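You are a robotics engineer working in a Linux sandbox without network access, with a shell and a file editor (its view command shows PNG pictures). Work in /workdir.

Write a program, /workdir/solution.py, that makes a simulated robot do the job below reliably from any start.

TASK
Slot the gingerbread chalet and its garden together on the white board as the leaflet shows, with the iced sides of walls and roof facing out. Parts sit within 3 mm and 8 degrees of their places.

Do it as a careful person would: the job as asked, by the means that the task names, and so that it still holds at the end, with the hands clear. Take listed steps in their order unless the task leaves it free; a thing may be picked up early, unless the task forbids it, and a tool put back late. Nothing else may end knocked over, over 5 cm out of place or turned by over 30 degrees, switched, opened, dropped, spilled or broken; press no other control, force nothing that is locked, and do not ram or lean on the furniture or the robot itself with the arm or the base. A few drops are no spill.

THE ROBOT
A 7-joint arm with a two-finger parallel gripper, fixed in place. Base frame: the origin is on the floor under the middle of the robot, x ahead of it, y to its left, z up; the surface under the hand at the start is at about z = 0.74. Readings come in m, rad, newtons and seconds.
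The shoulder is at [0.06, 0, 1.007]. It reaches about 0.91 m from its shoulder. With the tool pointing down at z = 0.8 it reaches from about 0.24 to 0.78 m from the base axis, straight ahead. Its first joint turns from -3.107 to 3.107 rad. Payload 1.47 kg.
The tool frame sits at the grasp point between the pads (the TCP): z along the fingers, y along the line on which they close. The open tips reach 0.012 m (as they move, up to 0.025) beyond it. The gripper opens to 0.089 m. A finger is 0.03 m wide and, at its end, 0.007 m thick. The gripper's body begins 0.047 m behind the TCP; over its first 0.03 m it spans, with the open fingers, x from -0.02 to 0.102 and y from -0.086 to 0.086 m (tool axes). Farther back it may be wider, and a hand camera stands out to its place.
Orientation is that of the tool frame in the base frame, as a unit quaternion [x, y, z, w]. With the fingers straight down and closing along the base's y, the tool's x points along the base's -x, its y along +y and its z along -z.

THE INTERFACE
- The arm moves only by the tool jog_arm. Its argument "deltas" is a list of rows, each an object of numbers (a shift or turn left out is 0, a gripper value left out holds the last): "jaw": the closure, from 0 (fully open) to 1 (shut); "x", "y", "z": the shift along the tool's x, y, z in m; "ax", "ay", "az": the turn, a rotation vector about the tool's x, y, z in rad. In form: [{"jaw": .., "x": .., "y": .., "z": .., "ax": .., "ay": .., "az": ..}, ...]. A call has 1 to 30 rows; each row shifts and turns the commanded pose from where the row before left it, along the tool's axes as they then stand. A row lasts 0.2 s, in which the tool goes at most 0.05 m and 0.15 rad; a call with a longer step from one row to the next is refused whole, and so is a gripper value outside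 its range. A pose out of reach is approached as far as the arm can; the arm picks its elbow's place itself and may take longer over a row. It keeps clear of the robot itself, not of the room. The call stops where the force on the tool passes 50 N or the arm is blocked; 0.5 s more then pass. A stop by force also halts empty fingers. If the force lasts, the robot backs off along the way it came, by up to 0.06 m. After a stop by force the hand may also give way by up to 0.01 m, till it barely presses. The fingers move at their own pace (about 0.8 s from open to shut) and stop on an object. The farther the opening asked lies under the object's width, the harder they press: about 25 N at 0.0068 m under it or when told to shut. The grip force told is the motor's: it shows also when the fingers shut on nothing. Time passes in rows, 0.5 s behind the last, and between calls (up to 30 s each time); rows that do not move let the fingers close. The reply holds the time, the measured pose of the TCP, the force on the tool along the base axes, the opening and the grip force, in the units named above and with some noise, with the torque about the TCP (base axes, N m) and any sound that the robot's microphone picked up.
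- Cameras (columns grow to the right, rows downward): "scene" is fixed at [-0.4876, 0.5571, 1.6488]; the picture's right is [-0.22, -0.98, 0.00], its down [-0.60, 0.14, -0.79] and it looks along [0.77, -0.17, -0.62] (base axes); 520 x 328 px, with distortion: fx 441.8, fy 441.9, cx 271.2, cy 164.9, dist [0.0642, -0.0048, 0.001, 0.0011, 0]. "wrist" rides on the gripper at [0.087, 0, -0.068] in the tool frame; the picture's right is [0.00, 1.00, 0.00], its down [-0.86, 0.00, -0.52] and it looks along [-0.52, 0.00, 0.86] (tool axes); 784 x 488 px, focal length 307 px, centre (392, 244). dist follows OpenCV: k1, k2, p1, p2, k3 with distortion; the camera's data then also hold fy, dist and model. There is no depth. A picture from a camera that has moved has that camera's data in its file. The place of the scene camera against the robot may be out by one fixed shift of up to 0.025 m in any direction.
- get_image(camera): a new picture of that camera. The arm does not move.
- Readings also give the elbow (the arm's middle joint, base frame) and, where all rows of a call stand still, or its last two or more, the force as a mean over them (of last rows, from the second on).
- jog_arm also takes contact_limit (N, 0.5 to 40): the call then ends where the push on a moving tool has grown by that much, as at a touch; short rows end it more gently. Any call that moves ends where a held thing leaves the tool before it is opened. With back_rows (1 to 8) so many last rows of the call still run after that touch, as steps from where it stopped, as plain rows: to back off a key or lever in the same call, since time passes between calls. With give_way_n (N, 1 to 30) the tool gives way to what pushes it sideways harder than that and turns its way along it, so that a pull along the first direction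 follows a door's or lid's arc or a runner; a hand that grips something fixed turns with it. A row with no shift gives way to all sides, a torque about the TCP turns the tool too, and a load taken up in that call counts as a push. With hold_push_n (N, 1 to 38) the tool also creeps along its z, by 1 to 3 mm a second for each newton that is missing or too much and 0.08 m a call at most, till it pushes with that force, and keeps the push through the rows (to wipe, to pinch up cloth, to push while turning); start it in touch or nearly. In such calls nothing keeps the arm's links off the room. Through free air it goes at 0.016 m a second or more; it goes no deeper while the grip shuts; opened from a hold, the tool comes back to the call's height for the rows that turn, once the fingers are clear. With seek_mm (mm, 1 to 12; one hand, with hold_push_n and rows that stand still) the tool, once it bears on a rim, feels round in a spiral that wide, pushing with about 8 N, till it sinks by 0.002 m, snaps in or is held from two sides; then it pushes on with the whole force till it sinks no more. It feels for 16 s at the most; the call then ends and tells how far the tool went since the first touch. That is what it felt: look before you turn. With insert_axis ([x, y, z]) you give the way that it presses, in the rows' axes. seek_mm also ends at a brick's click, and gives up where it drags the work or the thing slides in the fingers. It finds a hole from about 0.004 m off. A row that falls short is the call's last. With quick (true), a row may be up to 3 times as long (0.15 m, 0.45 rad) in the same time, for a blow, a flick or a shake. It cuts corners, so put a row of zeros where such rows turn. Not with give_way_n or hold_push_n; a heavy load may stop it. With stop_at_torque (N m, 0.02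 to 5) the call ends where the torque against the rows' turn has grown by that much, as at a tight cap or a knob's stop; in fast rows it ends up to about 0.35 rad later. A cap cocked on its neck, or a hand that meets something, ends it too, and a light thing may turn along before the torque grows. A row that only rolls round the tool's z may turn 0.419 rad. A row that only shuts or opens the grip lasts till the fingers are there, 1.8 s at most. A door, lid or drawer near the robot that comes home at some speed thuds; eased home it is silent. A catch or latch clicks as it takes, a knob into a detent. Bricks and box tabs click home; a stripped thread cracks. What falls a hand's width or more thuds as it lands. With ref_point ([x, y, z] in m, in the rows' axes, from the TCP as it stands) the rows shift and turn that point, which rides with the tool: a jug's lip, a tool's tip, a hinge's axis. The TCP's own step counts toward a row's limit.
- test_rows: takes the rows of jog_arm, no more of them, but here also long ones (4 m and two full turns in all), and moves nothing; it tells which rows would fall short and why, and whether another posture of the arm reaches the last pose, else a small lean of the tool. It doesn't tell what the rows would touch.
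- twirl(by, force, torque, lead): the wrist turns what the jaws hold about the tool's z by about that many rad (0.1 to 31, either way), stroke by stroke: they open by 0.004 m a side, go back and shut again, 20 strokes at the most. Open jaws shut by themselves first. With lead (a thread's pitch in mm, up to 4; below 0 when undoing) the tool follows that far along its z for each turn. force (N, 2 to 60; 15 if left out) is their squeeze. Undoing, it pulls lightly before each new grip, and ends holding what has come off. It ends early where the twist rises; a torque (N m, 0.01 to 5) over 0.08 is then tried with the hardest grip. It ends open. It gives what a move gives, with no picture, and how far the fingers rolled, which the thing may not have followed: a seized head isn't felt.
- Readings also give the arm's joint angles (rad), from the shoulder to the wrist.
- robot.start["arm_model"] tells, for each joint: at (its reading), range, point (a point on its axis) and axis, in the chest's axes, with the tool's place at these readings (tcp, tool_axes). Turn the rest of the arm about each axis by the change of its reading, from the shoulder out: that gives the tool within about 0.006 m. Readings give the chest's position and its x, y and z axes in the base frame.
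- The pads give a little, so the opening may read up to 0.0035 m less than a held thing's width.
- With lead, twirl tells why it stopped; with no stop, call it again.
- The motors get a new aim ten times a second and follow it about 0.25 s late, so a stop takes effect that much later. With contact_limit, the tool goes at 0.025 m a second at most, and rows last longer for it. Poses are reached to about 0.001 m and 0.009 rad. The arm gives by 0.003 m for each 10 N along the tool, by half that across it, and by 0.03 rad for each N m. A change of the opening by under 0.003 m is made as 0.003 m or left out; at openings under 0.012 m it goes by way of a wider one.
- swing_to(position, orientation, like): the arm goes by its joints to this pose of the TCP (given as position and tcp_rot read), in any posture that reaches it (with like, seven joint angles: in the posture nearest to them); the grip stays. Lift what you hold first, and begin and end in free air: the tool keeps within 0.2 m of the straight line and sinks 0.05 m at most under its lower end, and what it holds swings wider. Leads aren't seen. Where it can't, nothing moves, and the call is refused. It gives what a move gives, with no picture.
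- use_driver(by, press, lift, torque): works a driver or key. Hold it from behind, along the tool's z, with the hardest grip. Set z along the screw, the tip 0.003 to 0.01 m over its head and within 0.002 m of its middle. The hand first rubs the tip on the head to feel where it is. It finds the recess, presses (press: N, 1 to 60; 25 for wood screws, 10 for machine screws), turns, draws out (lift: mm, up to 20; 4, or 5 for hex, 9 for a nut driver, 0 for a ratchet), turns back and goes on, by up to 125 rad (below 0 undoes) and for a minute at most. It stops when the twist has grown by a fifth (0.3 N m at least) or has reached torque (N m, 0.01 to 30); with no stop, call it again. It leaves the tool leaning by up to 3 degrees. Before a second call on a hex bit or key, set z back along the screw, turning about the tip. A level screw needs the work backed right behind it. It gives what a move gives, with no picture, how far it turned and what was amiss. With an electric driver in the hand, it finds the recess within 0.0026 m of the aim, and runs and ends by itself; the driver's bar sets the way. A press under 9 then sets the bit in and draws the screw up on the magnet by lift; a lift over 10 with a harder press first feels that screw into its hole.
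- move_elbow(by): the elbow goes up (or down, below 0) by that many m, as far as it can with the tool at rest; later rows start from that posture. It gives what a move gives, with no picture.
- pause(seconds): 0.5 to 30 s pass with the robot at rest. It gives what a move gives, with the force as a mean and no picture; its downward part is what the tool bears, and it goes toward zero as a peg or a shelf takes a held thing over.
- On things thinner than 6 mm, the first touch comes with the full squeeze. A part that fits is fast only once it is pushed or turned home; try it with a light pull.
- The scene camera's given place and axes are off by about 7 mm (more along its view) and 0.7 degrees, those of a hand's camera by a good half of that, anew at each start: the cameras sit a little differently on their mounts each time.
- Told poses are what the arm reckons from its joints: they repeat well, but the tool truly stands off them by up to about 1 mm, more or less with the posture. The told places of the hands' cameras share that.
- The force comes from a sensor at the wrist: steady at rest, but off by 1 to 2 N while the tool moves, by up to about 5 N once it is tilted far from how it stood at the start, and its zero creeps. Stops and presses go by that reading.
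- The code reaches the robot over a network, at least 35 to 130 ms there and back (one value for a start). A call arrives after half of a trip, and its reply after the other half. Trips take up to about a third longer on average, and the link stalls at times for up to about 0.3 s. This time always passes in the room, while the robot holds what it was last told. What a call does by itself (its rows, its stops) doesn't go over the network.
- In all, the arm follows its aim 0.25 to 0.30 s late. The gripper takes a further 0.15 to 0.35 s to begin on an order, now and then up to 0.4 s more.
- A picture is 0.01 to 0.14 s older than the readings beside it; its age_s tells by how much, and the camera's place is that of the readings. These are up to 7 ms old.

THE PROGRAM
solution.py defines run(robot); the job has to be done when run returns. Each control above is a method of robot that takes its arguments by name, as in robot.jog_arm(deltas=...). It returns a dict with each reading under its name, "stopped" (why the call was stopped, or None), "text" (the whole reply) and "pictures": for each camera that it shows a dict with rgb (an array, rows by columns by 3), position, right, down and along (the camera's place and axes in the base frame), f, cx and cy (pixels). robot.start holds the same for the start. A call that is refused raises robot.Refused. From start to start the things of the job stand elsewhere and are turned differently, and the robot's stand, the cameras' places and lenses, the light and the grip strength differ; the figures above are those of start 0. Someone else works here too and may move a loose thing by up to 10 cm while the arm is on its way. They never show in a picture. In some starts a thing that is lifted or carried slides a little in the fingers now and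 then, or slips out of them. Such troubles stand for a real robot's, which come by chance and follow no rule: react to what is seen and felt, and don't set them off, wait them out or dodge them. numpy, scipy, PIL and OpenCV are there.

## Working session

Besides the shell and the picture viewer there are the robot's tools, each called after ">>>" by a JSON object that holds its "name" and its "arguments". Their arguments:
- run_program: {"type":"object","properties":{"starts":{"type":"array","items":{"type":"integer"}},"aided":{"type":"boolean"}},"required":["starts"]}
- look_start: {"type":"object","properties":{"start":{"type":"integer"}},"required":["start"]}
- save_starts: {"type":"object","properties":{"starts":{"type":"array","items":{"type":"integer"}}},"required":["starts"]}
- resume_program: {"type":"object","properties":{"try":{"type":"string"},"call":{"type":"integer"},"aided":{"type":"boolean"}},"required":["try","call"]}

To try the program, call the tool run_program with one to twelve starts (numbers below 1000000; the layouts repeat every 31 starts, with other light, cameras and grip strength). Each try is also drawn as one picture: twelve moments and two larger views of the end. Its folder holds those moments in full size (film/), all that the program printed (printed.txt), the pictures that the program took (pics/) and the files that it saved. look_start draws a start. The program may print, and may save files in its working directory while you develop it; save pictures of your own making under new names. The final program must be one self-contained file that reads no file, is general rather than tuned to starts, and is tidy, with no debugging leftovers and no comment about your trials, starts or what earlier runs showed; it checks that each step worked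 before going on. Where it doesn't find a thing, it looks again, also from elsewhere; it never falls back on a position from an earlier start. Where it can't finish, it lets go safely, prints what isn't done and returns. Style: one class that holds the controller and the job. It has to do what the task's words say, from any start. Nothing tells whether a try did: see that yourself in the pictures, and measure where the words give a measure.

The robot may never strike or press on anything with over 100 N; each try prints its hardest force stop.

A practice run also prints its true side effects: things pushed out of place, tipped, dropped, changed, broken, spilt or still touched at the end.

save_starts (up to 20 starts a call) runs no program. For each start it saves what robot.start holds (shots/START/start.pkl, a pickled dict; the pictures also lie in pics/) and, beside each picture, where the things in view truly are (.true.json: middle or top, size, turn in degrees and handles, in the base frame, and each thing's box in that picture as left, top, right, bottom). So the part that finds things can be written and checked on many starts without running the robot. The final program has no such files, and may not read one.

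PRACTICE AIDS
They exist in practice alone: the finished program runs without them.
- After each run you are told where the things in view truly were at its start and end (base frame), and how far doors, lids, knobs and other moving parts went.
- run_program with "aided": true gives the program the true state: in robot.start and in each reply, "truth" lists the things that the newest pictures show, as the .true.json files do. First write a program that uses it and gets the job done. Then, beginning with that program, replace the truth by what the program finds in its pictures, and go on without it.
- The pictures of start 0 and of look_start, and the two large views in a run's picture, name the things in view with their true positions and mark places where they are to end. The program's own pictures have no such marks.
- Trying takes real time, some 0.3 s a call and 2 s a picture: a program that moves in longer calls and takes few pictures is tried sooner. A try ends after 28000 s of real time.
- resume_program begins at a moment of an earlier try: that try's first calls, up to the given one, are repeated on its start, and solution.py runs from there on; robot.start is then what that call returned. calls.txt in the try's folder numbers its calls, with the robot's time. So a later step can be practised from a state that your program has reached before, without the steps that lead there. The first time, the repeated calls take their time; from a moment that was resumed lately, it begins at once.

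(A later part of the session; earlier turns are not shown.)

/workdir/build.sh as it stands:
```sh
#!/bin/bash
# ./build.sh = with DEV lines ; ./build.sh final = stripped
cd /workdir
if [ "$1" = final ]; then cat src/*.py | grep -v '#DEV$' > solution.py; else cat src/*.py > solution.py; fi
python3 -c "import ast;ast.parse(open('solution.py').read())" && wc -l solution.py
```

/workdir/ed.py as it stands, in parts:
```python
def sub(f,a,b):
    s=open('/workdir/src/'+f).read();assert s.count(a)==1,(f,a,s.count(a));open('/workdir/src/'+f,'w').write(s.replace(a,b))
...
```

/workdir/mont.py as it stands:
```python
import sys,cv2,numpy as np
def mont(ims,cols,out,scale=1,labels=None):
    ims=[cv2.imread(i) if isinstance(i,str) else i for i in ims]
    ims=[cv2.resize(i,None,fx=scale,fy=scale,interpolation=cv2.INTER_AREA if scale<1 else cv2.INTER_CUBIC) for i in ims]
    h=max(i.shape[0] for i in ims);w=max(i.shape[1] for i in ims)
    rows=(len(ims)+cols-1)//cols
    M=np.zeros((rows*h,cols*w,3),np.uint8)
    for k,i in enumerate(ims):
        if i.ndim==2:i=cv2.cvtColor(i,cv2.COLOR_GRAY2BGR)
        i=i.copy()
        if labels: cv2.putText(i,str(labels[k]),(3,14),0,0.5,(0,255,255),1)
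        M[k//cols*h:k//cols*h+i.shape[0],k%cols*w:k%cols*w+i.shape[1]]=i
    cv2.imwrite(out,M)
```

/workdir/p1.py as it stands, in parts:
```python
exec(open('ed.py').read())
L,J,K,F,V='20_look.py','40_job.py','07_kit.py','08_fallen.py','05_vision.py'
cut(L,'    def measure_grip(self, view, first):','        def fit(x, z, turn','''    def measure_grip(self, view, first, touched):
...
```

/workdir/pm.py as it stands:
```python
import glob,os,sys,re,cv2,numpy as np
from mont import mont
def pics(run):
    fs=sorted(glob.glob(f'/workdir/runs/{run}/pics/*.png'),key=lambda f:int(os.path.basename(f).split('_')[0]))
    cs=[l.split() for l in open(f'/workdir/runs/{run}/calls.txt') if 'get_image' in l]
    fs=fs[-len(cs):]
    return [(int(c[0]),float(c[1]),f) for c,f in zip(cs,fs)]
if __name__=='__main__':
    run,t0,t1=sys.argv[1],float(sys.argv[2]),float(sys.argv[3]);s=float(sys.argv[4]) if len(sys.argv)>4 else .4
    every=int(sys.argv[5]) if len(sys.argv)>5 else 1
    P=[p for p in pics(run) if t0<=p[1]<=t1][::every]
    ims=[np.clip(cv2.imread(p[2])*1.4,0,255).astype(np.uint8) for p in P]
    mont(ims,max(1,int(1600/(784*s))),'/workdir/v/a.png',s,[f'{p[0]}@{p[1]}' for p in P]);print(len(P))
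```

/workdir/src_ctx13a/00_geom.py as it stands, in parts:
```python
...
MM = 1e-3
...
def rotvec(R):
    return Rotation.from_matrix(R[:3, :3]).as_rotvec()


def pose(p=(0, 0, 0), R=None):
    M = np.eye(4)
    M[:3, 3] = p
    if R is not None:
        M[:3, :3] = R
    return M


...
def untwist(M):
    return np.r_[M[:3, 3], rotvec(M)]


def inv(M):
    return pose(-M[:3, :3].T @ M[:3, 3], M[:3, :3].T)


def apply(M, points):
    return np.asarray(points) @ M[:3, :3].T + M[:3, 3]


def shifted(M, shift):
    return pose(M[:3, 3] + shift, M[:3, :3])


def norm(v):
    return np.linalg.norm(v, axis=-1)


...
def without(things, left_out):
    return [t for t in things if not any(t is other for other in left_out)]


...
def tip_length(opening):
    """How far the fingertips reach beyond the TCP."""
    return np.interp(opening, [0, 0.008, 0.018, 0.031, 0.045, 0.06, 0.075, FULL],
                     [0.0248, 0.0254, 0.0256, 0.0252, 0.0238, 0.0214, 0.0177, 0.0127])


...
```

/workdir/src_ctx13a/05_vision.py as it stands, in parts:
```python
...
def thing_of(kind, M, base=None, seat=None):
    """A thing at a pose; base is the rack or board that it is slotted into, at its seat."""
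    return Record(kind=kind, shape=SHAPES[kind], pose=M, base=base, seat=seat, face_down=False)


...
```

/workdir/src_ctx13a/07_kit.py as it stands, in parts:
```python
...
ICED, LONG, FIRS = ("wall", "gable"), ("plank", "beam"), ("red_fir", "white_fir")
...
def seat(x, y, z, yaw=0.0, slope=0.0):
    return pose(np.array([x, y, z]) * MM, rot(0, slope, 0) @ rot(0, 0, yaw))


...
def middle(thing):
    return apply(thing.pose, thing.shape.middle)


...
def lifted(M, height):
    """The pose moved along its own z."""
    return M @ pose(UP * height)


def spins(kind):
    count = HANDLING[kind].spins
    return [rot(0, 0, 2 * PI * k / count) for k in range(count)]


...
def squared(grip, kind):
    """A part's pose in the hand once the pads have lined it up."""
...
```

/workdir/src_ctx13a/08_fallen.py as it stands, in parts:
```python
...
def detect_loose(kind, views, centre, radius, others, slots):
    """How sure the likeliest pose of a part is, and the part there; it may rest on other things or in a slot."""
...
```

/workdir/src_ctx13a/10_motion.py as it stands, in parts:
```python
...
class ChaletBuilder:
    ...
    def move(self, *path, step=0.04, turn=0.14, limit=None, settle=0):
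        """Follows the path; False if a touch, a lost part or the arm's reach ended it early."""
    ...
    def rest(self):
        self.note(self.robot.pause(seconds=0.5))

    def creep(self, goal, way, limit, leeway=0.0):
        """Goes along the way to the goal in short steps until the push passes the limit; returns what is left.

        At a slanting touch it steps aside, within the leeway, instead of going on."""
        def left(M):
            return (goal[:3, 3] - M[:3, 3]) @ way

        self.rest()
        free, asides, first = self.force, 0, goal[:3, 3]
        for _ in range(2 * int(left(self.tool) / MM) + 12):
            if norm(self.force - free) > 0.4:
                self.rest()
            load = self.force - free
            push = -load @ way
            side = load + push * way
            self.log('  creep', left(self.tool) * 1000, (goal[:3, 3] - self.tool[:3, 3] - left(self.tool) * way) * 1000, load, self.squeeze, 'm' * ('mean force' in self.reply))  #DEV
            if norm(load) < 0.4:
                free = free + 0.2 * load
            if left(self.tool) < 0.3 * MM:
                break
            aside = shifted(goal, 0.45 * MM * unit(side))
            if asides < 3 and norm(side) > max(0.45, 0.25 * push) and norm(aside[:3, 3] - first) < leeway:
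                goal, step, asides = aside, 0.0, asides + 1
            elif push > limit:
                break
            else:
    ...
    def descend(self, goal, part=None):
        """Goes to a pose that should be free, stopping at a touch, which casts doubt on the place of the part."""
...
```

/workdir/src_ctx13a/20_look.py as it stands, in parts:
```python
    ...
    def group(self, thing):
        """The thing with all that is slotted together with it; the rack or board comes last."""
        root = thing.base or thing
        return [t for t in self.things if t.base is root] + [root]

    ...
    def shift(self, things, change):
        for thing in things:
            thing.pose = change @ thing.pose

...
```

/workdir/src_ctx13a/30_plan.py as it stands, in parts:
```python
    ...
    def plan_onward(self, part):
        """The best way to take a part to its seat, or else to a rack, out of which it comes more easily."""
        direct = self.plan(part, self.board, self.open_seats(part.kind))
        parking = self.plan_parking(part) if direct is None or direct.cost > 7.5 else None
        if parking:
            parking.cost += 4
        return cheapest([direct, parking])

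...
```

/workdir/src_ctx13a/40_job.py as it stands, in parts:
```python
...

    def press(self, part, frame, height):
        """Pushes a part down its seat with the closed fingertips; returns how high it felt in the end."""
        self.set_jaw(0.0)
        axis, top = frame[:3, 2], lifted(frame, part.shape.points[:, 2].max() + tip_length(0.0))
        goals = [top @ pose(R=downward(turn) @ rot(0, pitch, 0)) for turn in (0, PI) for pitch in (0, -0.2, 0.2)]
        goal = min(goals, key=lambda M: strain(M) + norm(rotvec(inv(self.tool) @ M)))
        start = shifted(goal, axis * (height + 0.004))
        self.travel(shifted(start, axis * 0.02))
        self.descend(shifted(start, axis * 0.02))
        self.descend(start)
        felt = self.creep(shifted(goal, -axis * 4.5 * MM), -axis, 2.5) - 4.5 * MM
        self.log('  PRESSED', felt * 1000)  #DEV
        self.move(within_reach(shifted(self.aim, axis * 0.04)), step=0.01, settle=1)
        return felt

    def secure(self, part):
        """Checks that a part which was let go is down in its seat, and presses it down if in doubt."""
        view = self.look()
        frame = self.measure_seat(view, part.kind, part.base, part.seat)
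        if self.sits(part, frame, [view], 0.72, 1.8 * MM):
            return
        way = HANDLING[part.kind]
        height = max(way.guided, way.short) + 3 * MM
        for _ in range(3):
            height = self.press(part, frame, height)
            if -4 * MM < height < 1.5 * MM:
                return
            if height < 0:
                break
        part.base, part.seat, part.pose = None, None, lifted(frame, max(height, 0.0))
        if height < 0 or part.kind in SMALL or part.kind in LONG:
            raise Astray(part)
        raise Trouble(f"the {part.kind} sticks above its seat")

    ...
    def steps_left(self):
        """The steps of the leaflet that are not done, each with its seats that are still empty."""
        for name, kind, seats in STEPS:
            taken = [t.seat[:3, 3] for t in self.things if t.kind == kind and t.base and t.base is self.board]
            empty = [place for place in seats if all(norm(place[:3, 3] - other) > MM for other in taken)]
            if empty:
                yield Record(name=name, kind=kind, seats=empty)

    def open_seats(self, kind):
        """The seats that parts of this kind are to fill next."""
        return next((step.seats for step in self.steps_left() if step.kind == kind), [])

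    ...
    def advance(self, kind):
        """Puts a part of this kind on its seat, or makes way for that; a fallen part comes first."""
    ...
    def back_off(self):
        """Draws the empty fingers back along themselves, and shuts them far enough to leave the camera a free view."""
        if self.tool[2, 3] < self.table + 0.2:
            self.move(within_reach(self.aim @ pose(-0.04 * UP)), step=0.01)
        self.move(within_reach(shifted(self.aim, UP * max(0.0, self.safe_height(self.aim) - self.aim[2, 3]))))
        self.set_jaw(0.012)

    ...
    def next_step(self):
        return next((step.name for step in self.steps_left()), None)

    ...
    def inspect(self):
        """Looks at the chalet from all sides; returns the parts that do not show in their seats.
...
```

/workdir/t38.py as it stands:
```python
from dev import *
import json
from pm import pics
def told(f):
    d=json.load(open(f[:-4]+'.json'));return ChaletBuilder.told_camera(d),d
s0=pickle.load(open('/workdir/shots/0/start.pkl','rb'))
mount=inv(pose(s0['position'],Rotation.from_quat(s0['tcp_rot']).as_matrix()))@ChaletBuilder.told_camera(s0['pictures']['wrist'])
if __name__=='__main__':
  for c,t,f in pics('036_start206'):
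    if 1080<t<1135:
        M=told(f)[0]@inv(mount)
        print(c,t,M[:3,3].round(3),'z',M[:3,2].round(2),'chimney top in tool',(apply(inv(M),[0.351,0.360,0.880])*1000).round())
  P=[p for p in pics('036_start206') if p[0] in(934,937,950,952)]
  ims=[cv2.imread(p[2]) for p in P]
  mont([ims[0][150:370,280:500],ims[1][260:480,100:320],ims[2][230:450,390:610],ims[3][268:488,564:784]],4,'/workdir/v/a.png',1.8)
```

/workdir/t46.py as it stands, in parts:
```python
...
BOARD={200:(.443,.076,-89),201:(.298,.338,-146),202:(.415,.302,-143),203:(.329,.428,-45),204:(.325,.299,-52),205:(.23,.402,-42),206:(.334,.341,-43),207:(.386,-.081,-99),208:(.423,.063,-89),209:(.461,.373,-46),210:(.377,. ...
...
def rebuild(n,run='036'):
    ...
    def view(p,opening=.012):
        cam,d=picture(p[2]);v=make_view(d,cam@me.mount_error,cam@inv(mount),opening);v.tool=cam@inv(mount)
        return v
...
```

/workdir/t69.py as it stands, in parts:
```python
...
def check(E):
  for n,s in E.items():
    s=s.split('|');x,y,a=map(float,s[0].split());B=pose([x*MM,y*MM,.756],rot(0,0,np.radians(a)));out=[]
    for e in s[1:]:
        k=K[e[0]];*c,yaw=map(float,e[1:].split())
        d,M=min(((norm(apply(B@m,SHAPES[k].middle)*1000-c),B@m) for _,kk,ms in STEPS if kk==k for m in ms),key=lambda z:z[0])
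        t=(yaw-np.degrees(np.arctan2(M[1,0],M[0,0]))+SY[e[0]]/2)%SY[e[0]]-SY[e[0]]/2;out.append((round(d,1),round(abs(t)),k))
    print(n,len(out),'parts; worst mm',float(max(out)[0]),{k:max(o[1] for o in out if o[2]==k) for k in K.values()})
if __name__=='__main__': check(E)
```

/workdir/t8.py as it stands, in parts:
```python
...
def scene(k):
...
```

```bash
cd /workdir; cat > t70.py <<'EOF'
from t69 import *
check({334:"377 357 -46|w363 408 777 -135|g365 345 802 -46|w427 342 777 44|g425 404 802 134|p377 394 834 135|p434 335 819 -45|p415 356 834 135|p356 414 819 -45|b396 375 845 134|r400 245 783 -46|h400 245 788 -136|r265 384 783 -46|h266 384 788 -136|c396 375 862 44|t351 282 766 0",
336:"396 257 -129|w444 277 777 141|g448 215 802 51|w386 206 777 -39|g383 268 802 -129|p450 285 819 -129|p380 198 819 -129|p398 221 834 -129|p432 262 834 51|b415 241 845 51|r410 372 783 51|h410 371 788 -39|r287 221 783 -129|h287 221 788 -39|c415 241 862 141|t317 275 766 0",
337:"401 -59 -92|w425 -106 777 -2|g385 -59 802 -92|w428 -14 777 178|g469 -61 802 88|p428 -33 834 88|p427 -87 834 -92|p425 -116 819 88|p429 -5 819 88|b427 -60 845 -92|r342 40 783 88|h342 40 788 -2|r336 -154 783 88|h336 -154 788 179|c427 -61 862 -91|t329 -93 766 0",
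338:"427 68 -94|w455 113 777 176|g410 70 802 -94|w449 21 777 -4|g494 64 802 86|p447 12 819 86|p454 94 834 -94|p450 40 834 -94|p456 123 819 86|b452 68 845 -94|r358 -24 783 -94|h372 169 788 176|r371 169 783 -94|h358 -25 788 176|c453 68 862 177|t352 38 766 0",
339:"447 77 -89|w472 123 777 -179|g431 77 802 -89|w473 31 777 1|g515 78 802 91|p474 50 834 91|p472 133 819 -89|p473 104 834 -89|p474 22 819 91|b473 77 845 -89|r387 -21 783 -89|h383 174 788 1|r384 174 783 -89|h386 -21 788 -179|c474 77 862 -89|t376 40 766 0",
340:"477 297 -45|w527 282 777 44|g464 286 802 -46|w462 348 777 -136|g524 344 802 134|p476 334 834 -46|p533 275 819 134|p456 355 819 134|p513 296 834 134|b495 315 845 -46|r501 184 783 -45|h501 184 788 -135|r365 322 783 -46|h365 322 788 -136|c496 315 862 134|t451 221 766 0",
342:"450 -80 -89|w476 -125 777 1|g433 -79 802 -89|g518 -78 802 91|p475 -52 834 -89|p475 -23 819 91|p476 -106 834 91|p476 -134 819 -89|b476 -79 845 -89|r390 -178 783 -89|h386 16 788 -179|r386 16 783 -89|h390 -178 788 1|c476 -79 862 -89|t378 -117 766 0",
343:"433 282 32|w382 279 777 -58|g398 339 802 -148|w459 328 777 122|g443 268 802 32|p444 318 834 -148|p373 274 819 32|p398 289 834 32|p468 333 819 -148|b420 304 845 -148|r385 178 783 33|h385 177 788 123|r549 281 783 -148|h549 282 788 122|c420 303 862 122|t502 240 766 0",
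344:"350 401 -44|w335 451 777 -134|g338 389 802 -44|w401 387 777 46|g397 449 802 136|p348 438 834 -44|p407 380 819 -44|p387 400 834 -44|p328 458 819 -44|b368 419 845 136|r377 288 783 -44|h377 288 788 -135|r238 424 783 -44|h237 424 788 -134|c369 419 862 -134|t325 325 766 0",
347:"282 417 -46|w269 468 777 -137|g270 406 802 -46|w332 401 777 43|g330 463 802 134|p262 475 819 -46|p319 415 834 134|p282 454 834 134|p339 394 819 -46|b300 435 845 134|r304 304 783 -47|h303 303 788 -137|r171 444 783 -47|h171 445 788 -137|c300 435 862 -46|t254 341 766 0",
351:"394 306 -43|w445 294 777 47|g382 295 802 -43|w377 356 777 -133|g439 356 802 137|p431 308 834 -43|p452 288 819 -43|p391 344 834 -43|p370 363 819 -43|b411 326 845 -43|r281 327 783 137|h281 327 788 -133|r424 195 783 -42|h424 195 788 -132|c411 326 862 137|t372 229 766 0"})
EOF
sed -i 's/\*c,yaw=map(float,e\[1:\].split())/*c,yaw=map(float,e[1:].split());yaw+=90*(k in LONG)/; s/,{k:max(o\[1\] for o in out if o\[2\]==k) for k in K.values()})/,"deg",max(o[1] for o in out))/' t69.py; python3 t70.py; grep get_image runs/045_start335/calls.txt | awk '$2>440{printf "%s@%s ", $1, $2}'; python3 pm.py 045_start335 590 900 0.4
```

```text
334 15 parts; worst mm 1.8 deg 1
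336 15 parts; worst mm 1.4 deg 0
337 15 parts; worst mm 2.1 deg 1
338 15 parts; worst mm 2.1 deg 1
339 15 parts; worst mm 2.1 deg 0
340 15 parts; worst mm 1.5 deg 1
342 14 parts; worst mm 2.0 deg 0
343 15 parts; worst mm 1.9 deg 1
344 15 parts; worst mm 1.7 deg 1
347 15 parts; worst mm 2.1 deg 1
351 15 parts; worst mm 1.9 deg 1
345@440.4 348@443.5 351@448.3 353@453.5 359@465.1 361@468.8 363@470.9 365@475.5 368@512.2 370@517.4 381@532.5 383@535.3 421@571.6 425@576.3 428@581.6 430@587.2 440@601.1 442@603.9 477@635.5 481@640.2 484@646.3 486@651.9 497@666.6 499@668.8 517@684.9 521@689.6 524@694.8 526@700.4 544@726.3 546@728.5 569@749.4 573@754.1 627@814.2 629@818.1 631@820.5 633@825.2 638@864.4 640@868.4 642@870.7 644@875.5 649@914.3 651@918.0 653@920.4 655@925.1 660@960.5 662@964.5 664@966.8 666@971.5 671@1010.3 673@1014.1 675@1016.4 677@1021.1 682@1059.9 684@1063.7 686@1066.0 688@1070.8 24
```

View /workdir/v/a.png

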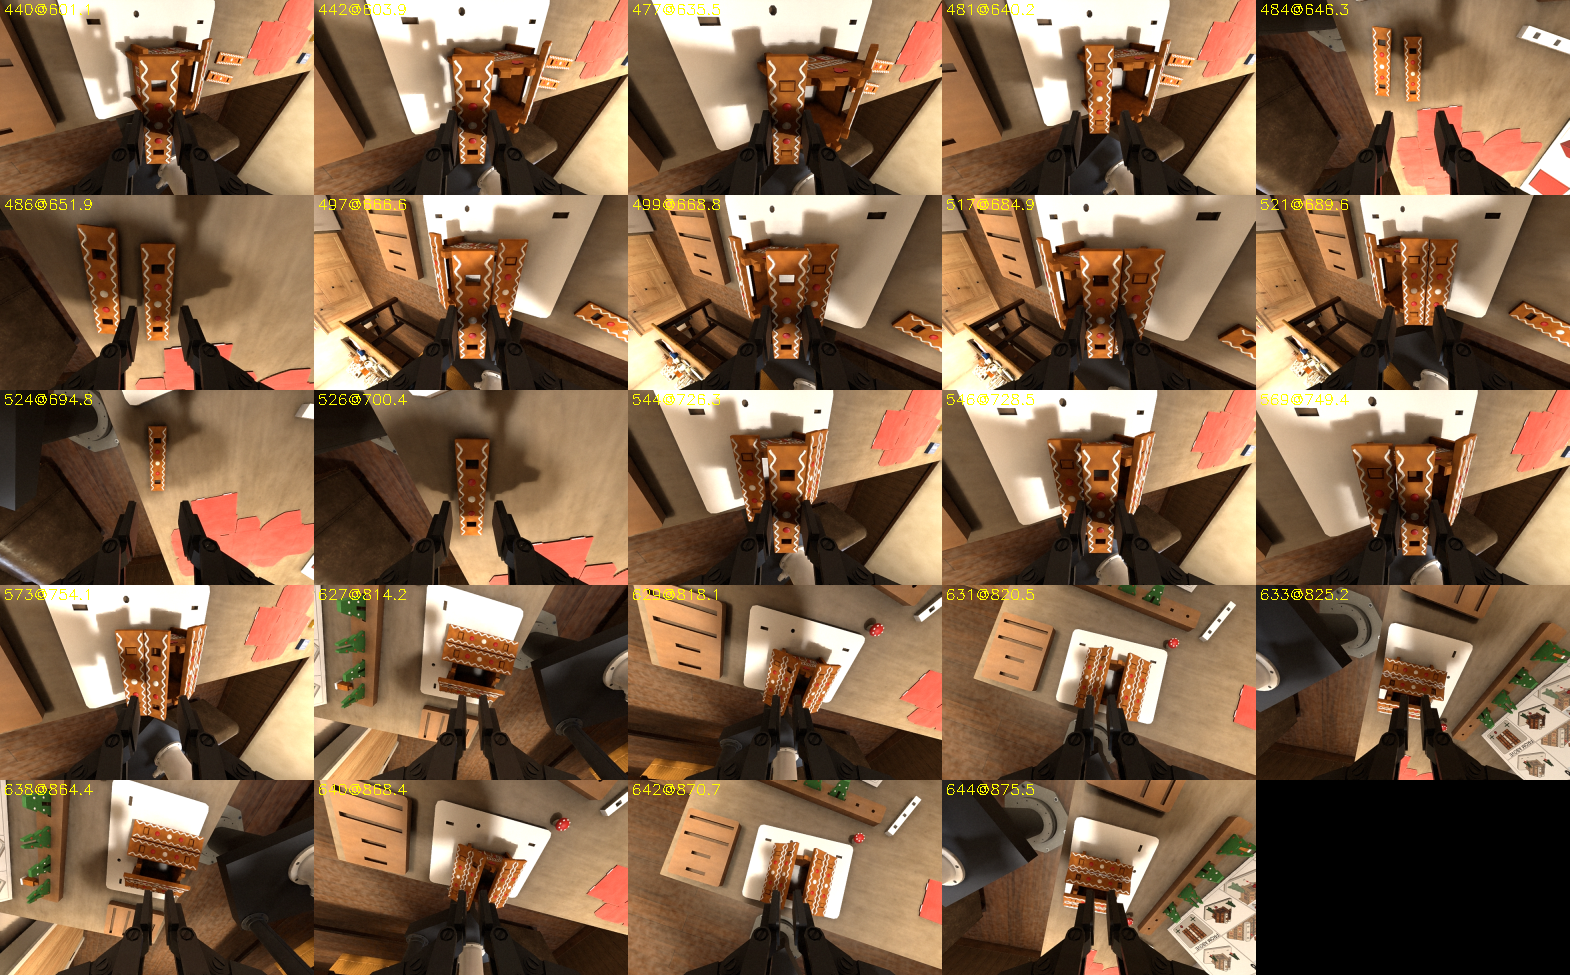

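```bash
cd /workdir && cat > t71.py <<'EOF'
from pm import *
P={p[0]:p for p in pics('045_start335')}
ims=[cv2.resize(np.clip(cv2.imread(P[k][2])[110:440,300:480]*1.7,0,255).astype(np.uint8),None,fx=2.2,fy=2.2,interpolation=cv2.INTER_CUBIC) for k in (517,546,569,573)]
cv2.imwrite('v/a.png',np.hstack(ims))
EOF
python3 t71.py; sed -n 526,575p runs/045_start335/calls.txt | awk '{printf "%s@%s:%s ", $1,$2,substr($4,1,3)}'; grep -n -i -A14 'PEGS' src/00_geom.py | head -80
```

```text
526@700.4:get 527@702.3:jog 528@703.3:pau 529@704.2:jog 530@705.0:jog 531@705.8:jog 532@706.6:jog 533@708.0:jog 534@709.1:jog 535@711.6:jog 536@713.0:jog 537@715.1:jog 538@716.3:jog 539@717.5:jog 540@718.8:jog 541@720.2:jog 542@721.8:jog 543@726.2:jog 544@726.3:get 545@728.5:jog 546@728.5:get 547@730.1:jog 548@731.2:pau 549@732.0:jog 550@732.8:jog 551@733.6:jog 552@734.5:jog 553@735.3:jog 554@736.1:jog 555@736.9:jog 556@738.0:pau 557@738.8:jog 558@739.9:pau 559@740.8:jog 560@741.8:pau 561@742.7:jog 562@743.7:pau 563@744.5:jog 564@745.6:pau 565@746.4:jog 566@747.5:pau 567@748.3:jog 568@749.3:pau 569@749.4:get 570@751.0:jog 571@752.3:jog 572@754.1:jog 573@754.1:get 574@755.9:jog 575@757.3:jog 207:PEGS = [np.array([53.0, 59.7]), np.array([24.7, 74.8])]
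208-HOUSE_Y, WALL_X, GABLE_Y, RIDGE_Z = 25.0, 46.0, 42.0, 83.0
209-
210-
211-def roof_peg(foot):
212-    down, out = np.array([np.cos(PITCH), -np.sin(PITCH)]), np.array([np.sin(PITCH), np.cos(PITCH)])
213-    return [tuple(foot + u * down + v * out) for u, v in ((6, 0), (6, 8), (5, 9), (-5, 9), (-6, 8), (-6, 0))]
214-
215-
216-FIR_SIDE = [(25, 0), (25, 4), (15, 23), (19.5, 23), (10.7, 43), (14.5, 43), (8.2, 64)]
217-STEM = [(0, -9), (3, -9), (4.1, -7.9), (4.1, -4), (4.1, 0), (7.5, 0), (7.3, 5), (6.6, 10), (5.9, 16.3)]
218-CAP = [(5.9, 16.3)] + [(12.8 * np.cos(a) ** 0.8, 16.3 + 13.3 * np.sin(a)) for a in np.linspace(0, 1.57, 9)]
219-SHAPES = dict(
220-    board=shape([prism(mirrored([(118, -100), (126.5, -96.5), (130, -88), (130, 88), (126.5, 96.5), (118, 100)]),
221-                       -16, 0, WHITE,
--
227:                                + roof_peg(PEGS[0]) + roof_peg(PEGS[1])
228-                                + [(9.3, RIDGE_Z), (4, RIDGE_Z), (4, 91), (3, 92)]), -4, 4, GINGER, upright=True)]),
229-    plank=shape([prism(rect(0, 0, 130, 30.7), 0, 8, GINGER, holes=[rect(s * GABLE_Y, 0, 9.3, 12.5) for s in (-1, 1)])]),
230-    beam=shape([prism(rect(0, 0, 130, 18), 0, 13, WHITE,
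231-                      holes=[rect(s * GABLE_Y, 0, 9.3, 8.5) for s in (-1, 1)] + [rect(0, 0, 8.5, 8.5)])]),
232-    red_fir=shape([prism(mirrored([(7, -9), (8, -8), (8, 0)] + FIR_SIDE + [(5, 64), (3.4, 61.5), (3.4, 32)]),
233-                         -3, 3, GREEN, upright=True)], step=1.5),
234-    white_fir=shape([prism([(3.4, 32), (3.4, 2.5), (5, 0)] + mirrored(FIR_SIDE) + [(-5, 0), (-3.4, 2.5), (-3.4, 32)],
235-                           -3, 3, GREEN, upright=True)], step=1.5),
236-    chimney=shape([prism(rect(0, 0, 17.7, 17.7), 0, 24.7, GINGER), prism(rect(0, 0, 20.5, 20.5), 24.7, 28.1, WHITE),
237-                   prism(rect(0, 0, 7.7, 7.7), -9, 0, GINGER)], step=1.2),
238-    toadstool=shape([prism(octagon(0, 0, 6.6), -8, 0, WHITE), prism(octagon(0, 0, 11), 0.5, 17, WHITE),
239-                     prism(octagon(0, 0, 22), 16.8, 21, RED), prism(octagon(0, 0, 15), 21, 26, RED)],
240-                    turned=[(STEM, WHITE), (CAP, RED)]),
241-    wall_rack=shape([prism(rounded(140, 180, 6), -22, 0, WOOD,
```

View /workdir/v/a.png

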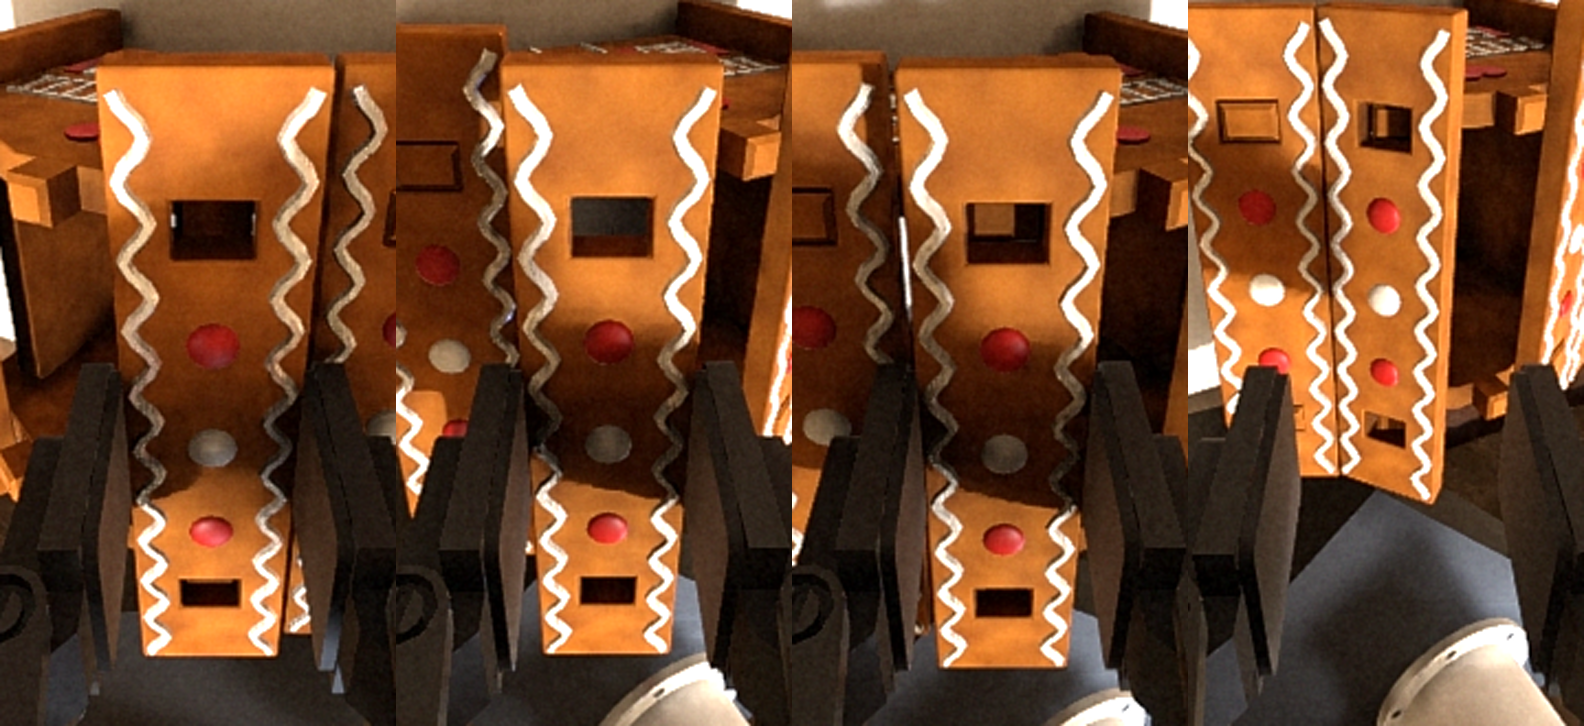

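```bash
cd /workdir && cat resume.sh; grep -n "def with_racks" -A12 dev.py | cut -c1-200; grep -n "^mount\|mount=" t38.py | cut -c1-200
```

```text
#!/bin/bash
# ./resume.sh RUN T [epilogue.py] : solution.py = src + state of that run's checkpoint at time T; prints the call number
cd /workdir
python3 - "$@" <<'PY'
import sys,glob,base64,zlib,pickle
run,T=sys.argv[1],float(sys.argv[2])
d=f'runs/{run}'
f=min(glob.glob(d+'/state*.pkl'),key=lambda f:abs(float(f.split('state')[1][:-4])-T));t=float(f.split('state')[1][:-4])
st=pickle.load(open(f,'rb'))
for th in st['things']+[x for g in st['missing'] for x in g]+[x for x in [st['origin']] if x]: th.shape=None
blob=base64.b64encode(zlib.compress(pickle.dumps(st))).decode()
calls=[l.split() for l in open(d+'/calls.txt')]
calls=[c for c in calls if c[0].isdigit()]
k=min(range(len(calls)),key=lambda i:abs(float(calls[i][1])-t))
while k+1<len(calls) and calls[k+1][3]=='get_image' and 0: k+=1
src=''.join(open(x).read() for x in sorted(glob.glob('src/*.py')))
src+=f'''

def restored(robot):
    import pickle,zlib,base64
    b=ChaletBuilder.__new__(ChaletBuilder);b.__dict__.update(pickle.loads(zlib.decompress(base64.b64decode("{blob}"))));b.robot=robot
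    for t in b.things+[x for g in b.missing for x in g]: t.shape=SHAPES[t.kind]
    b.__dict__.setdefault('doubt',1e-6);b.__dict__.setdefault('vacant',[]);b.__dict__.setdefault('blocked',[])
    b.rest();b.aim=b.tool.copy()
    return b
def run(robot):
    restored(robot).assemble()
'''
if len(sys.argv)>3: src+=open(sys.argv[3]).read()
open('solution.py','w').write(src)
print(d,f,'call',calls[k])
PY
55:def with_racks(th):
56-    w=[t for t in th if t.kind=='wall'][0];f=[t for t in th if t.kind=='red_fir'][0]
57-    return th+[T('wall_rack',w.pose@pose([0,.0675,0])),T('fir_rack',f.pose@pose([.145,0,0]))]
58-def load(run,k):
59-    d=pickle.load(open(glob.glob(f'/workdir/runs/{run}/view{k:03d}.pkl')[0],'rb'))
60-    v=read_colours(make_view(d,d['camera'],d['tool'],d['opening']),d['white'])
61-    th=[]
62-    for kind,M,held,base in d['things']:
63-        t=thing_of(kind,M);t.held=held;t.basekind=base;th.append(t)
64-    return d,v,th
65-def show(run,ks,s=2,crop=None,cols=2,model=True,gain=1.3):
66-    ims=[]
67-    for k in ks:
7:mount=inv(pose(s0['position'],Rotation.from_quat(s0['tcp_rot']).as_matrix()))@ChaletBuilder.told_camera(s0['pictures']['wrist'])
```

```bash
cd /workdir && cat > /tmp/e.py <<'EOF'
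exec(open('/workdir/ed.py').read())
sub('10_motion.py', '''    def creep(self, goal, way, limit, leeway=0.0):''', '''    def creep(self, goal, way, limit, leeway=0.0, free=None):''')
sub('10_motion.py', '''        At a slanting touch it steps aside, within the leeway, instead of going on."""''',
 '''        At a slanting touch it steps aside, within the leeway, instead of going on.  If it begins in touch,
        it is told the force that the free hand reads."""''')
sub('10_motion.py', '''        free, asides, first = self.force, 0, goal[:3, 3]''', '''        free, asides, first = self.force if free is None else free, 0, goal[:3, 3]''')
sub('40_job.py', '''    def press(self, part, frame, height):
        """Pushes a part down its seat with the closed fingertips; returns how high it felt in the end."""''',
'''    def press(self, part, frame, height, rub):
        """Pushes a part down its seat with the closed fingertips; returns how high it felt in the end.

        While it stays high they rub it across in steps of this shift, which rights a part that is cocked."""''')
sub('40_job.py', '''        start = shifted(goal, axis * (height + 0.004))
''', '''        start, end = shifted(goal, axis * (height + 0.004)), shifted(goal, -axis * 4.5 * MM)
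''')
sub('40_job.py', '''        self.descend(start)
        felt = self.creep(shifted(goal, -axis * 4.5 * MM), -axis, 2.5) - 4.5 * MM
''', '''        self.rest()
        free = self.force
        self.descend(start)
        felt = self.creep(end, -axis, 2.5) - 4.5 * MM
        for _ in range(9):
            if felt < 1.5 * MM or not rub.any() or norm(self.force - free) > 5:
                break
            self.move(shifted(self.aim, rub))
            end = shifted(end, rub)
            felt = self.creep(end, -axis, 1.0, free=free) - 4.5 * MM
''')
sub('40_job.py', '''        for _ in range(3):
            height = self.press(part, frame, height)
''', '''        uphill = np.copysign(MM, frame[2, 1]) * frame[:3, 1] * (part.kind in LONG)
        for side in (0, 1, -1, 1):
            height = self.press(part, frame, height, side * uphill)
''')
EOF
python3 /tmp/e.py; ./build.sh; cat > t72.py <<'EOF'
from t46 import *
import os,shutil
BOARD.update({335:(.287,.383,140)})
me=rebuild(335,'045')
exec(open('/workdir/t8.py').read().split("exec(open('/workdir/dev.py').read())")[1].split("if __name__")[0])
b=scene(25)
while b.next_step()!='ridge beam': b.advance(next(b.steps_left()).kind)
b.shift(b.group(b.board),me.board.pose@inv(b.board.pose))
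st=dict(arm=s0['arm_model'],things=b.things,board=b.board,missing=[],vacant=b.vacant,blocked=[],held=None,held_width=None,grip=None,origin=None,mount=mount,mount_error=me.mount_error,table=me.table,white=me.white,surveyed=True,truth=None)
os.makedirs('runs/x335',exist_ok=True);shutil.copy('runs/045_start335/calls.txt','runs/x335/')
pickle.dump(st,open('runs/x335/state00754.1.pkl','wb'))
p=min((t for t in b.things if t.kind=='plank'),key=lambda t:norm(middle(t)-[.248,.384,.839]));fr=p.pose
for ks in ((627,629,631,633),(682,684,686,688)):
    V=[me.view(q) for q in me.P if q[0] in ks]
    s,th=detect_loose('plank',V,middle(p),.15,without(b.things,[p]),[fr]);print(s,untwist(inv(fr)@min((th[0].pose@pose(R=R) for R in spins('plank')),key=lambda M:norm(rotvec(inv(fr)@M))))*1000,fr[2,1])
EOF
python3 t72.py; cat > e19.py <<'EOF'

def run(robot):
    b=restored(robot)
    p=min((t for t in b.things if t.kind=='plank'),key=lambda t:norm(middle(t)-[.248,.384,.839]))
    try: b.secure(p);print('secured')
    except Trouble as e: print(e)
    b.back_off();print([t.kind for t in b.inspect()])
EOF
./resume.sh x335 754.1 e19.py
```

```text
2257 solution.py
1.2382864792503347 [   0.82    0.29    4.35 -431.7    -1.97   -1.9 ] -0.4692505182377359
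1.3098184818481848 [   0.92    0.04    4.01 -457.12   -1.93   -2.06] -0.4692505182377359
runs/x335 runs/x335/state00754.1.pkl call ['572', '754.1', 's', 'jog_arm']
```

>>> {"name": "resume_program", "arguments": {"try": "045_start335", "call": 572, "aided": true}}

```text
start 335: the program ran to its end; ended at 843 s after 82 calls; force stops 0; side effects: none; picture: runs/046_start335/film.png
truly, at the start (base frame, m): gingerbread board middle [0.287, 0.383, 0.748], turned 140.0 degrees; gingerbread side wall middle [0.047, 0.501, 0.783], turned -43.0 degrees; gingerbread gable middle [0.108, 0.567, 0.798], turned -43.0 degrees; gingerbread side wall middle [0.078, 0.534, 0.783], turned -43.0 degrees; gingerbread gable middle [0.139, 0.6, 0.798], turned -43.0 degrees; gingerbread roof plank middle [0.428, 0.129, 0.744], turned 32.0 degrees; gingerbread roof plank middle [0.461, 0.193, 0.744], turned 39.0 degrees; gingerbread roof plank middle [0.49, 0.266, 0.744], turned 49.0 degrees; gingerbread roof plank middle [0.533, 0.314, 0.744], turned 37.0 degrees; sugar ridge beam middle [0.617, 0.389, 0.746], turned -66.0 degrees; red-dotted fir half middle [0.329, 0.673, 0.789], turned -49.0 degrees; white-dotted fir half middle [0.376, 0.62, 0.784], turned -49.0 degrees; red-dotted fir half middle [0.422, 0.568, 0.789], turned -49.0 degrees; white-dotted fir half middle [0.468, 0.515, 0.784], turned -49.0 degrees; gingerbread chimney middle [0.36, 0.72, 0.75], turned 43.0 degrees; marzipan toadstool middle [0.463, 0.388, 0.759], turned 91.0 degrees
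truly, at the end (base frame, m): gingerbread board middle [0.287, 0.383, 0.748], turned 140.0 degrees; gingerbread side wall middle [0.236, 0.393, 0.778], turned -130.0 degrees; gingerbread gable middle [0.299, 0.396, 0.802], turned 140.0 degrees; gingerbread side wall middle [0.307, 0.334, 0.778], turned 50.0 degrees; gingerbread gable middle [0.245, 0.332, 0.802], turned -40.0 degrees; gingerbread roof plank middle [0.252, 0.381, 0.834], turned -40.0 degrees; gingerbread roof plank middle [0.293, 0.347, 0.834], turned -40.0 degrees; gingerbread roof plank middle [0.314, 0.327, 0.819], turned 140.0 degrees; gingerbread roof plank middle [0.229, 0.399, 0.819], turned -40.0 degrees; sugar ridge beam middle [0.617, 0.389, 0.746], turned -66.0 degrees; red-dotted fir half middle [0.329, 0.673, 0.789], turned -49.0 degrees; white-dotted fir half middle [0.376, 0.62, 0.784], turned -49.0 degrees; red-dotted fir half middle [0.422, 0.568, 0.789], turned -49.0 degrees; white-dotted fir half middle [0.468, 0.515, 0.784], turned -49.0 degrees; gingerbread chimney middle [0.36, 0.72, 0.75], turned 43.0 degrees; marzipan toadstool middle [0.463, 0.388, 0.759], turned 91.0 degrees
secured
[]
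```

```bash
cd /workdir && cat runs/046_start335/log.txt | grep -v '\[-\?0\.[0-3]\?[0-9]\? *-\?0\.[0-3]\?[0-9]\? *-\?0\.[0-3][0-9]\? *\] 2' | sed 's/  */ /g' | cut -c1-150 | awk 'NR<=90'
```

```text
755.1 view 1
755.1 track board [ 0.84 -0.25 0.25 4.94 5.15 -0.23] 861 0.77 0.73 True
755.1 anchor [ 0.2 -0.13 -0.05 0.11 0.4 1.98] 121 0.65
755.1 misfit plank [ -0.58 1.39 2.1 -21.71 0.94 -5.34] 179 [0.82, 0.81, 0.85, 0.84] err [ 2.3 -1.8 -2.2] tilt 52 yaw -40.0
763.2 creep 18.23 [ 0.23 -0.07 0.12] [0. 0. 0.] 22.8 m
767.3 creep 14.53 [ 0.06 0.19 -0.04] [ 0.09 0.11 -0.19] 22.7 
768.9 creep 11.9 [-0.4 0.27 -0.26] [ 0.2 0.29 -0. ] 22.7 
771.6 creep 10.89 [ 0.17 -0.24 0.15] [-0.52 0.41 1.29] 22.6 m
773.5 creep 10.23 [-0.2 -0.14 -0.03] [-1.5 0.91 1.96] 22.7 m
773.5 PRESSED 5.73
782.4 creep 14.58 [-0.06 0.2 -0.1 ] [0. 0. 0.] 22.7 m
784.0 creep 12.4 [ 0.32 0.43 -0.02] [ 0. -0.2 0.07] 22.8 
787.6 creep 10.07 [-0.24 -0.09 -0.07] [-0.64 0.27 0.79] 22.7 m
789.4 creep 9.88 [ 0.13 0.25 -0.04] [-1.31 1.48 2.53] 23.0 m
792.4 creep 9.7 [ 0.37 -0.37 0.28] [-2.07 1.79 2.97] 22.8 m
795.3 creep 9.96 [0.25 0.04 0.09] [-2.11 2.1 2.37] 22.6 m
798.2 creep 9.88 [ 0.65 -0.35 0.39] [-2.11 2.07 1.53] 23.0 m
801.1 creep 10.13 [0.74 0.07 0.28] [-2.15 2.47 2.07] 22.8 m
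804.1 creep 10.19 [ 0.99 -0.28 0.5 ] [-2.23 2.54 2.3 ] 22.7 m
807.0 creep 10.05 [ 0.52 -0.69 0.45] [-2.71 2.34 2.49] 22.7 m
809.9 creep 10.4 [ 0.87 -0.25 0.44] [-2.48 2.13 2.63] 22.3 m
815.3 creep 6.06 [-0.4 -0.15 -0.11] [-0.31 0.24 0. ] 22.9 
818.8 creep 4.0 [-0.06 0.01 -0.03] [ 0.15 0.13 -0.16] 22.8 m
822.3 creep 1.26 [ 0.22 0.36 -0.04] [-0.79 0.89 1.36] 22.3 m
822.3 PRESSED -3.24
831.5 view 2
835.4 view 3
837.7 view 4
842.5 view 5
842.5 track board [ -1.6 -0.19 -0.45 -3.9 -10.42 0.5 ] 3443 0.83 0.84 True
842.5 share plank 0.61313695
842.5 misfit plank [ 0.47 0. -0.32 -20.1 -3.25 -1.42] 479 [0.96, 0.9, 0.62, 0.68] err [-0.1 0.4 1.5] tilt 28 yaw -40.0
842.5 share plank 0.4971617
842.5 misfit plank [-0.51 -1.06 0.73 37.66 -4.46 -1.4 ] 414 [0.91, 0.9, 0.92, 0.53] err [0. 1.9 0.9] tilt 28 yaw 140.0
842.5 share plank 0.58522475
842.5 misfit plank [ 0.04 -1. -0.31 -9.16 1.91 0.36] 416 [0.97, 0.96, 0.51, 0.58] err [1.2 0.7 1.5] tilt 28 yaw -40.0
842.5 share plank 0.61031777
842.5 misfit plank [ 0.36 -0.49 -0.16 16.24 -5.08 1.14] 558 [0.96, 0.96, 0.69, 0.65] err [-0.5 0.1 1.2] tilt 28 yaw -40.0
```

```bash
cd /workdir && cat > t73.py <<'EOF'
exec(open('t72.py').read().split("while b.next_step")[0])
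while sum(t.kind=='plank' and t.base is b.board for t in b.things)<3: b.advance(next(b.steps_left()).kind)
b.shift(b.group(b.board),me.board.pose@inv(b.board.pose))
left=b.open_seats('plank')[0]
if norm(apply(b.board.pose,left[:3,3])[:2]-[.248,.384])>.02:
    q=[t for t in b.things if t.kind=='plank' and t.base is b.board and t.seat[2,3]>.07][0];q.seat=left;q.pose=b.board.pose@left
p=[t for t in b.things if t.kind=='plank' and t.base is None][0]
st=dict(arm=s0['arm_model'],things=b.things,board=b.board,missing=[],vacant=b.vacant,blocked=[],held=None,held_width=None,grip=None,origin=None,mount=mount,mount_error=me.mount_error,table=me.table,white=me.white,surveyed=True,truth=None)
pickle.dump(st,open('runs/x335/state00726.2.pkl','wb'))
fr=b.board.pose@b.open_seats('plank')[0]
print(middle(p),b.plan_onward(p).short,fr[2,1])
for k in (544,546,569):
    v=me.view([q for q in me.P if q[0]==k][0],.03);print(k,(inv(fr)@v.tool)[:3,3]*1000,tip_length(.03)*1000)
EOF
./build.sh; python3 t73.py; cat > e20.py <<'EOF'

def run(robot):
    b=restored(robot)
    p=[t for t in b.things if t.kind=='plank' and t.base is None][0]
    place=b.open_seats('plank')[0];fr=b.board.pose@place
    short=b.plan_onward(p).short
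    h=(inv(fr)@b.tool)[2,3]-tip_length(.0307)-.0015
    b.origin=thing_of('plank',p.pose);p.pose=lifted(fr,h);b.grip=squared(inv(b.tool)@p.pose,'plank');b.held,b.held_width=p,.0307
    try: b.place(Record(base=b.board,seat=place,turn=np.eye(4),short=short));print('secured')
    except Trouble as e: print(e)
EOF
./resume.sh x335 726.2 e20.py
```

```text
2257 solution.py
[0.43 0.13 0.74] 0.006 0.4692505182377359
544 [-2.73 12.21 79.01] 25.23076923076923
546 [-1.59 -0.62 54.51] 25.23076923076923
569 [-1.51 -0.37 31.96] 25.23076923076923
runs/x335 runs/x335/state00726.2.pkl call ['543', '726.2', 's', 'jog_arm']
```

>>> {"name": "resume_program", "arguments": {"try": "045_start335", "call": 543, "aided": true}}

```text
start 335: the program ran to its end; ended at 831 s after 106 calls; force stops 0; side effects: none; picture: runs/047_start335/film.png
truly, at the start (base frame, m): gingerbread board middle [0.287, 0.383, 0.748], turned 140.0 degrees; gingerbread side wall middle [0.047, 0.501, 0.783], turned -43.0 degrees; gingerbread gable middle [0.108, 0.567, 0.798], turned -43.0 degrees; gingerbread side wall middle [0.078, 0.534, 0.783], turned -43.0 degrees; gingerbread gable middle [0.139, 0.6, 0.798], turned -43.0 degrees; gingerbread roof plank middle [0.428, 0.129, 0.744], turned 32.0 degrees; gingerbread roof plank middle [0.461, 0.193, 0.744], turned 39.0 degrees; gingerbread roof plank middle [0.49, 0.266, 0.744], turned 49.0 degrees; gingerbread roof plank middle [0.533, 0.314, 0.744], turned 37.0 degrees; sugar ridge beam middle [0.617, 0.389, 0.746], turned -66.0 degrees; red-dotted fir half middle [0.329, 0.673, 0.789], turned -49.0 degrees; white-dotted fir half middle [0.376, 0.62, 0.784], turned -49.0 degrees; red-dotted fir half middle [0.422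, 0.568, 0.789], turned -49.0 degrees; white-dotted fir half middle [0.468, 0.515, 0.784], turned -49.0 degrees; gingerbread chimney middle [0.36, 0.72, 0.75], turned 43.0 degrees; marzipan toadstool middle [0.463, 0.388, 0.759], turned 91.0 degrees
truly, at the end (base frame, m): gingerbread board middle [0.287, 0.383, 0.748], turned 140.0 degrees; gingerbread side wall middle [0.236, 0.393, 0.778], turned -130.0 degrees; gingerbread gable middle [0.299, 0.395, 0.802], turned 140.0 degrees; gingerbread side wall middle [0.307, 0.334, 0.778], turned 50.0 degrees; gingerbread gable middle [0.245, 0.331, 0.802], turned -40.0 degrees; gingerbread roof plank middle [0.252, 0.381, 0.834], turned -40.0 degrees; gingerbread roof plank middle [0.293, 0.346, 0.834], turned -40.0 degrees; gingerbread roof plank middle [0.314, 0.327, 0.819], turned 140.0 degrees; gingerbread roof plank middle [0.229, 0.4, 0.819], turned -40.0 degrees; sugar ridge beam middle [0.617, 0.389, 0.746], turned -66.0 degrees; red-dotted fir half middle [0.329, 0.673, 0.789], turned -49.0 degrees; white-dotted fir half middle [0.376, 0.62, 0.784], turned -49.0 degrees; red-dotted fir half middle [0.422, 0.568, 0.789], turned -49.0 degrees; white-dotted fir half middle [0.468, 0.515, 0.784], turned -49.0 degrees; gingerbread chimney middle [0.36, 0.72, 0.75], turned 43.0 degrees; marzipan toadstool middle [0.463, 0.388, 0.759], turned 91.0 degrees
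secured
```

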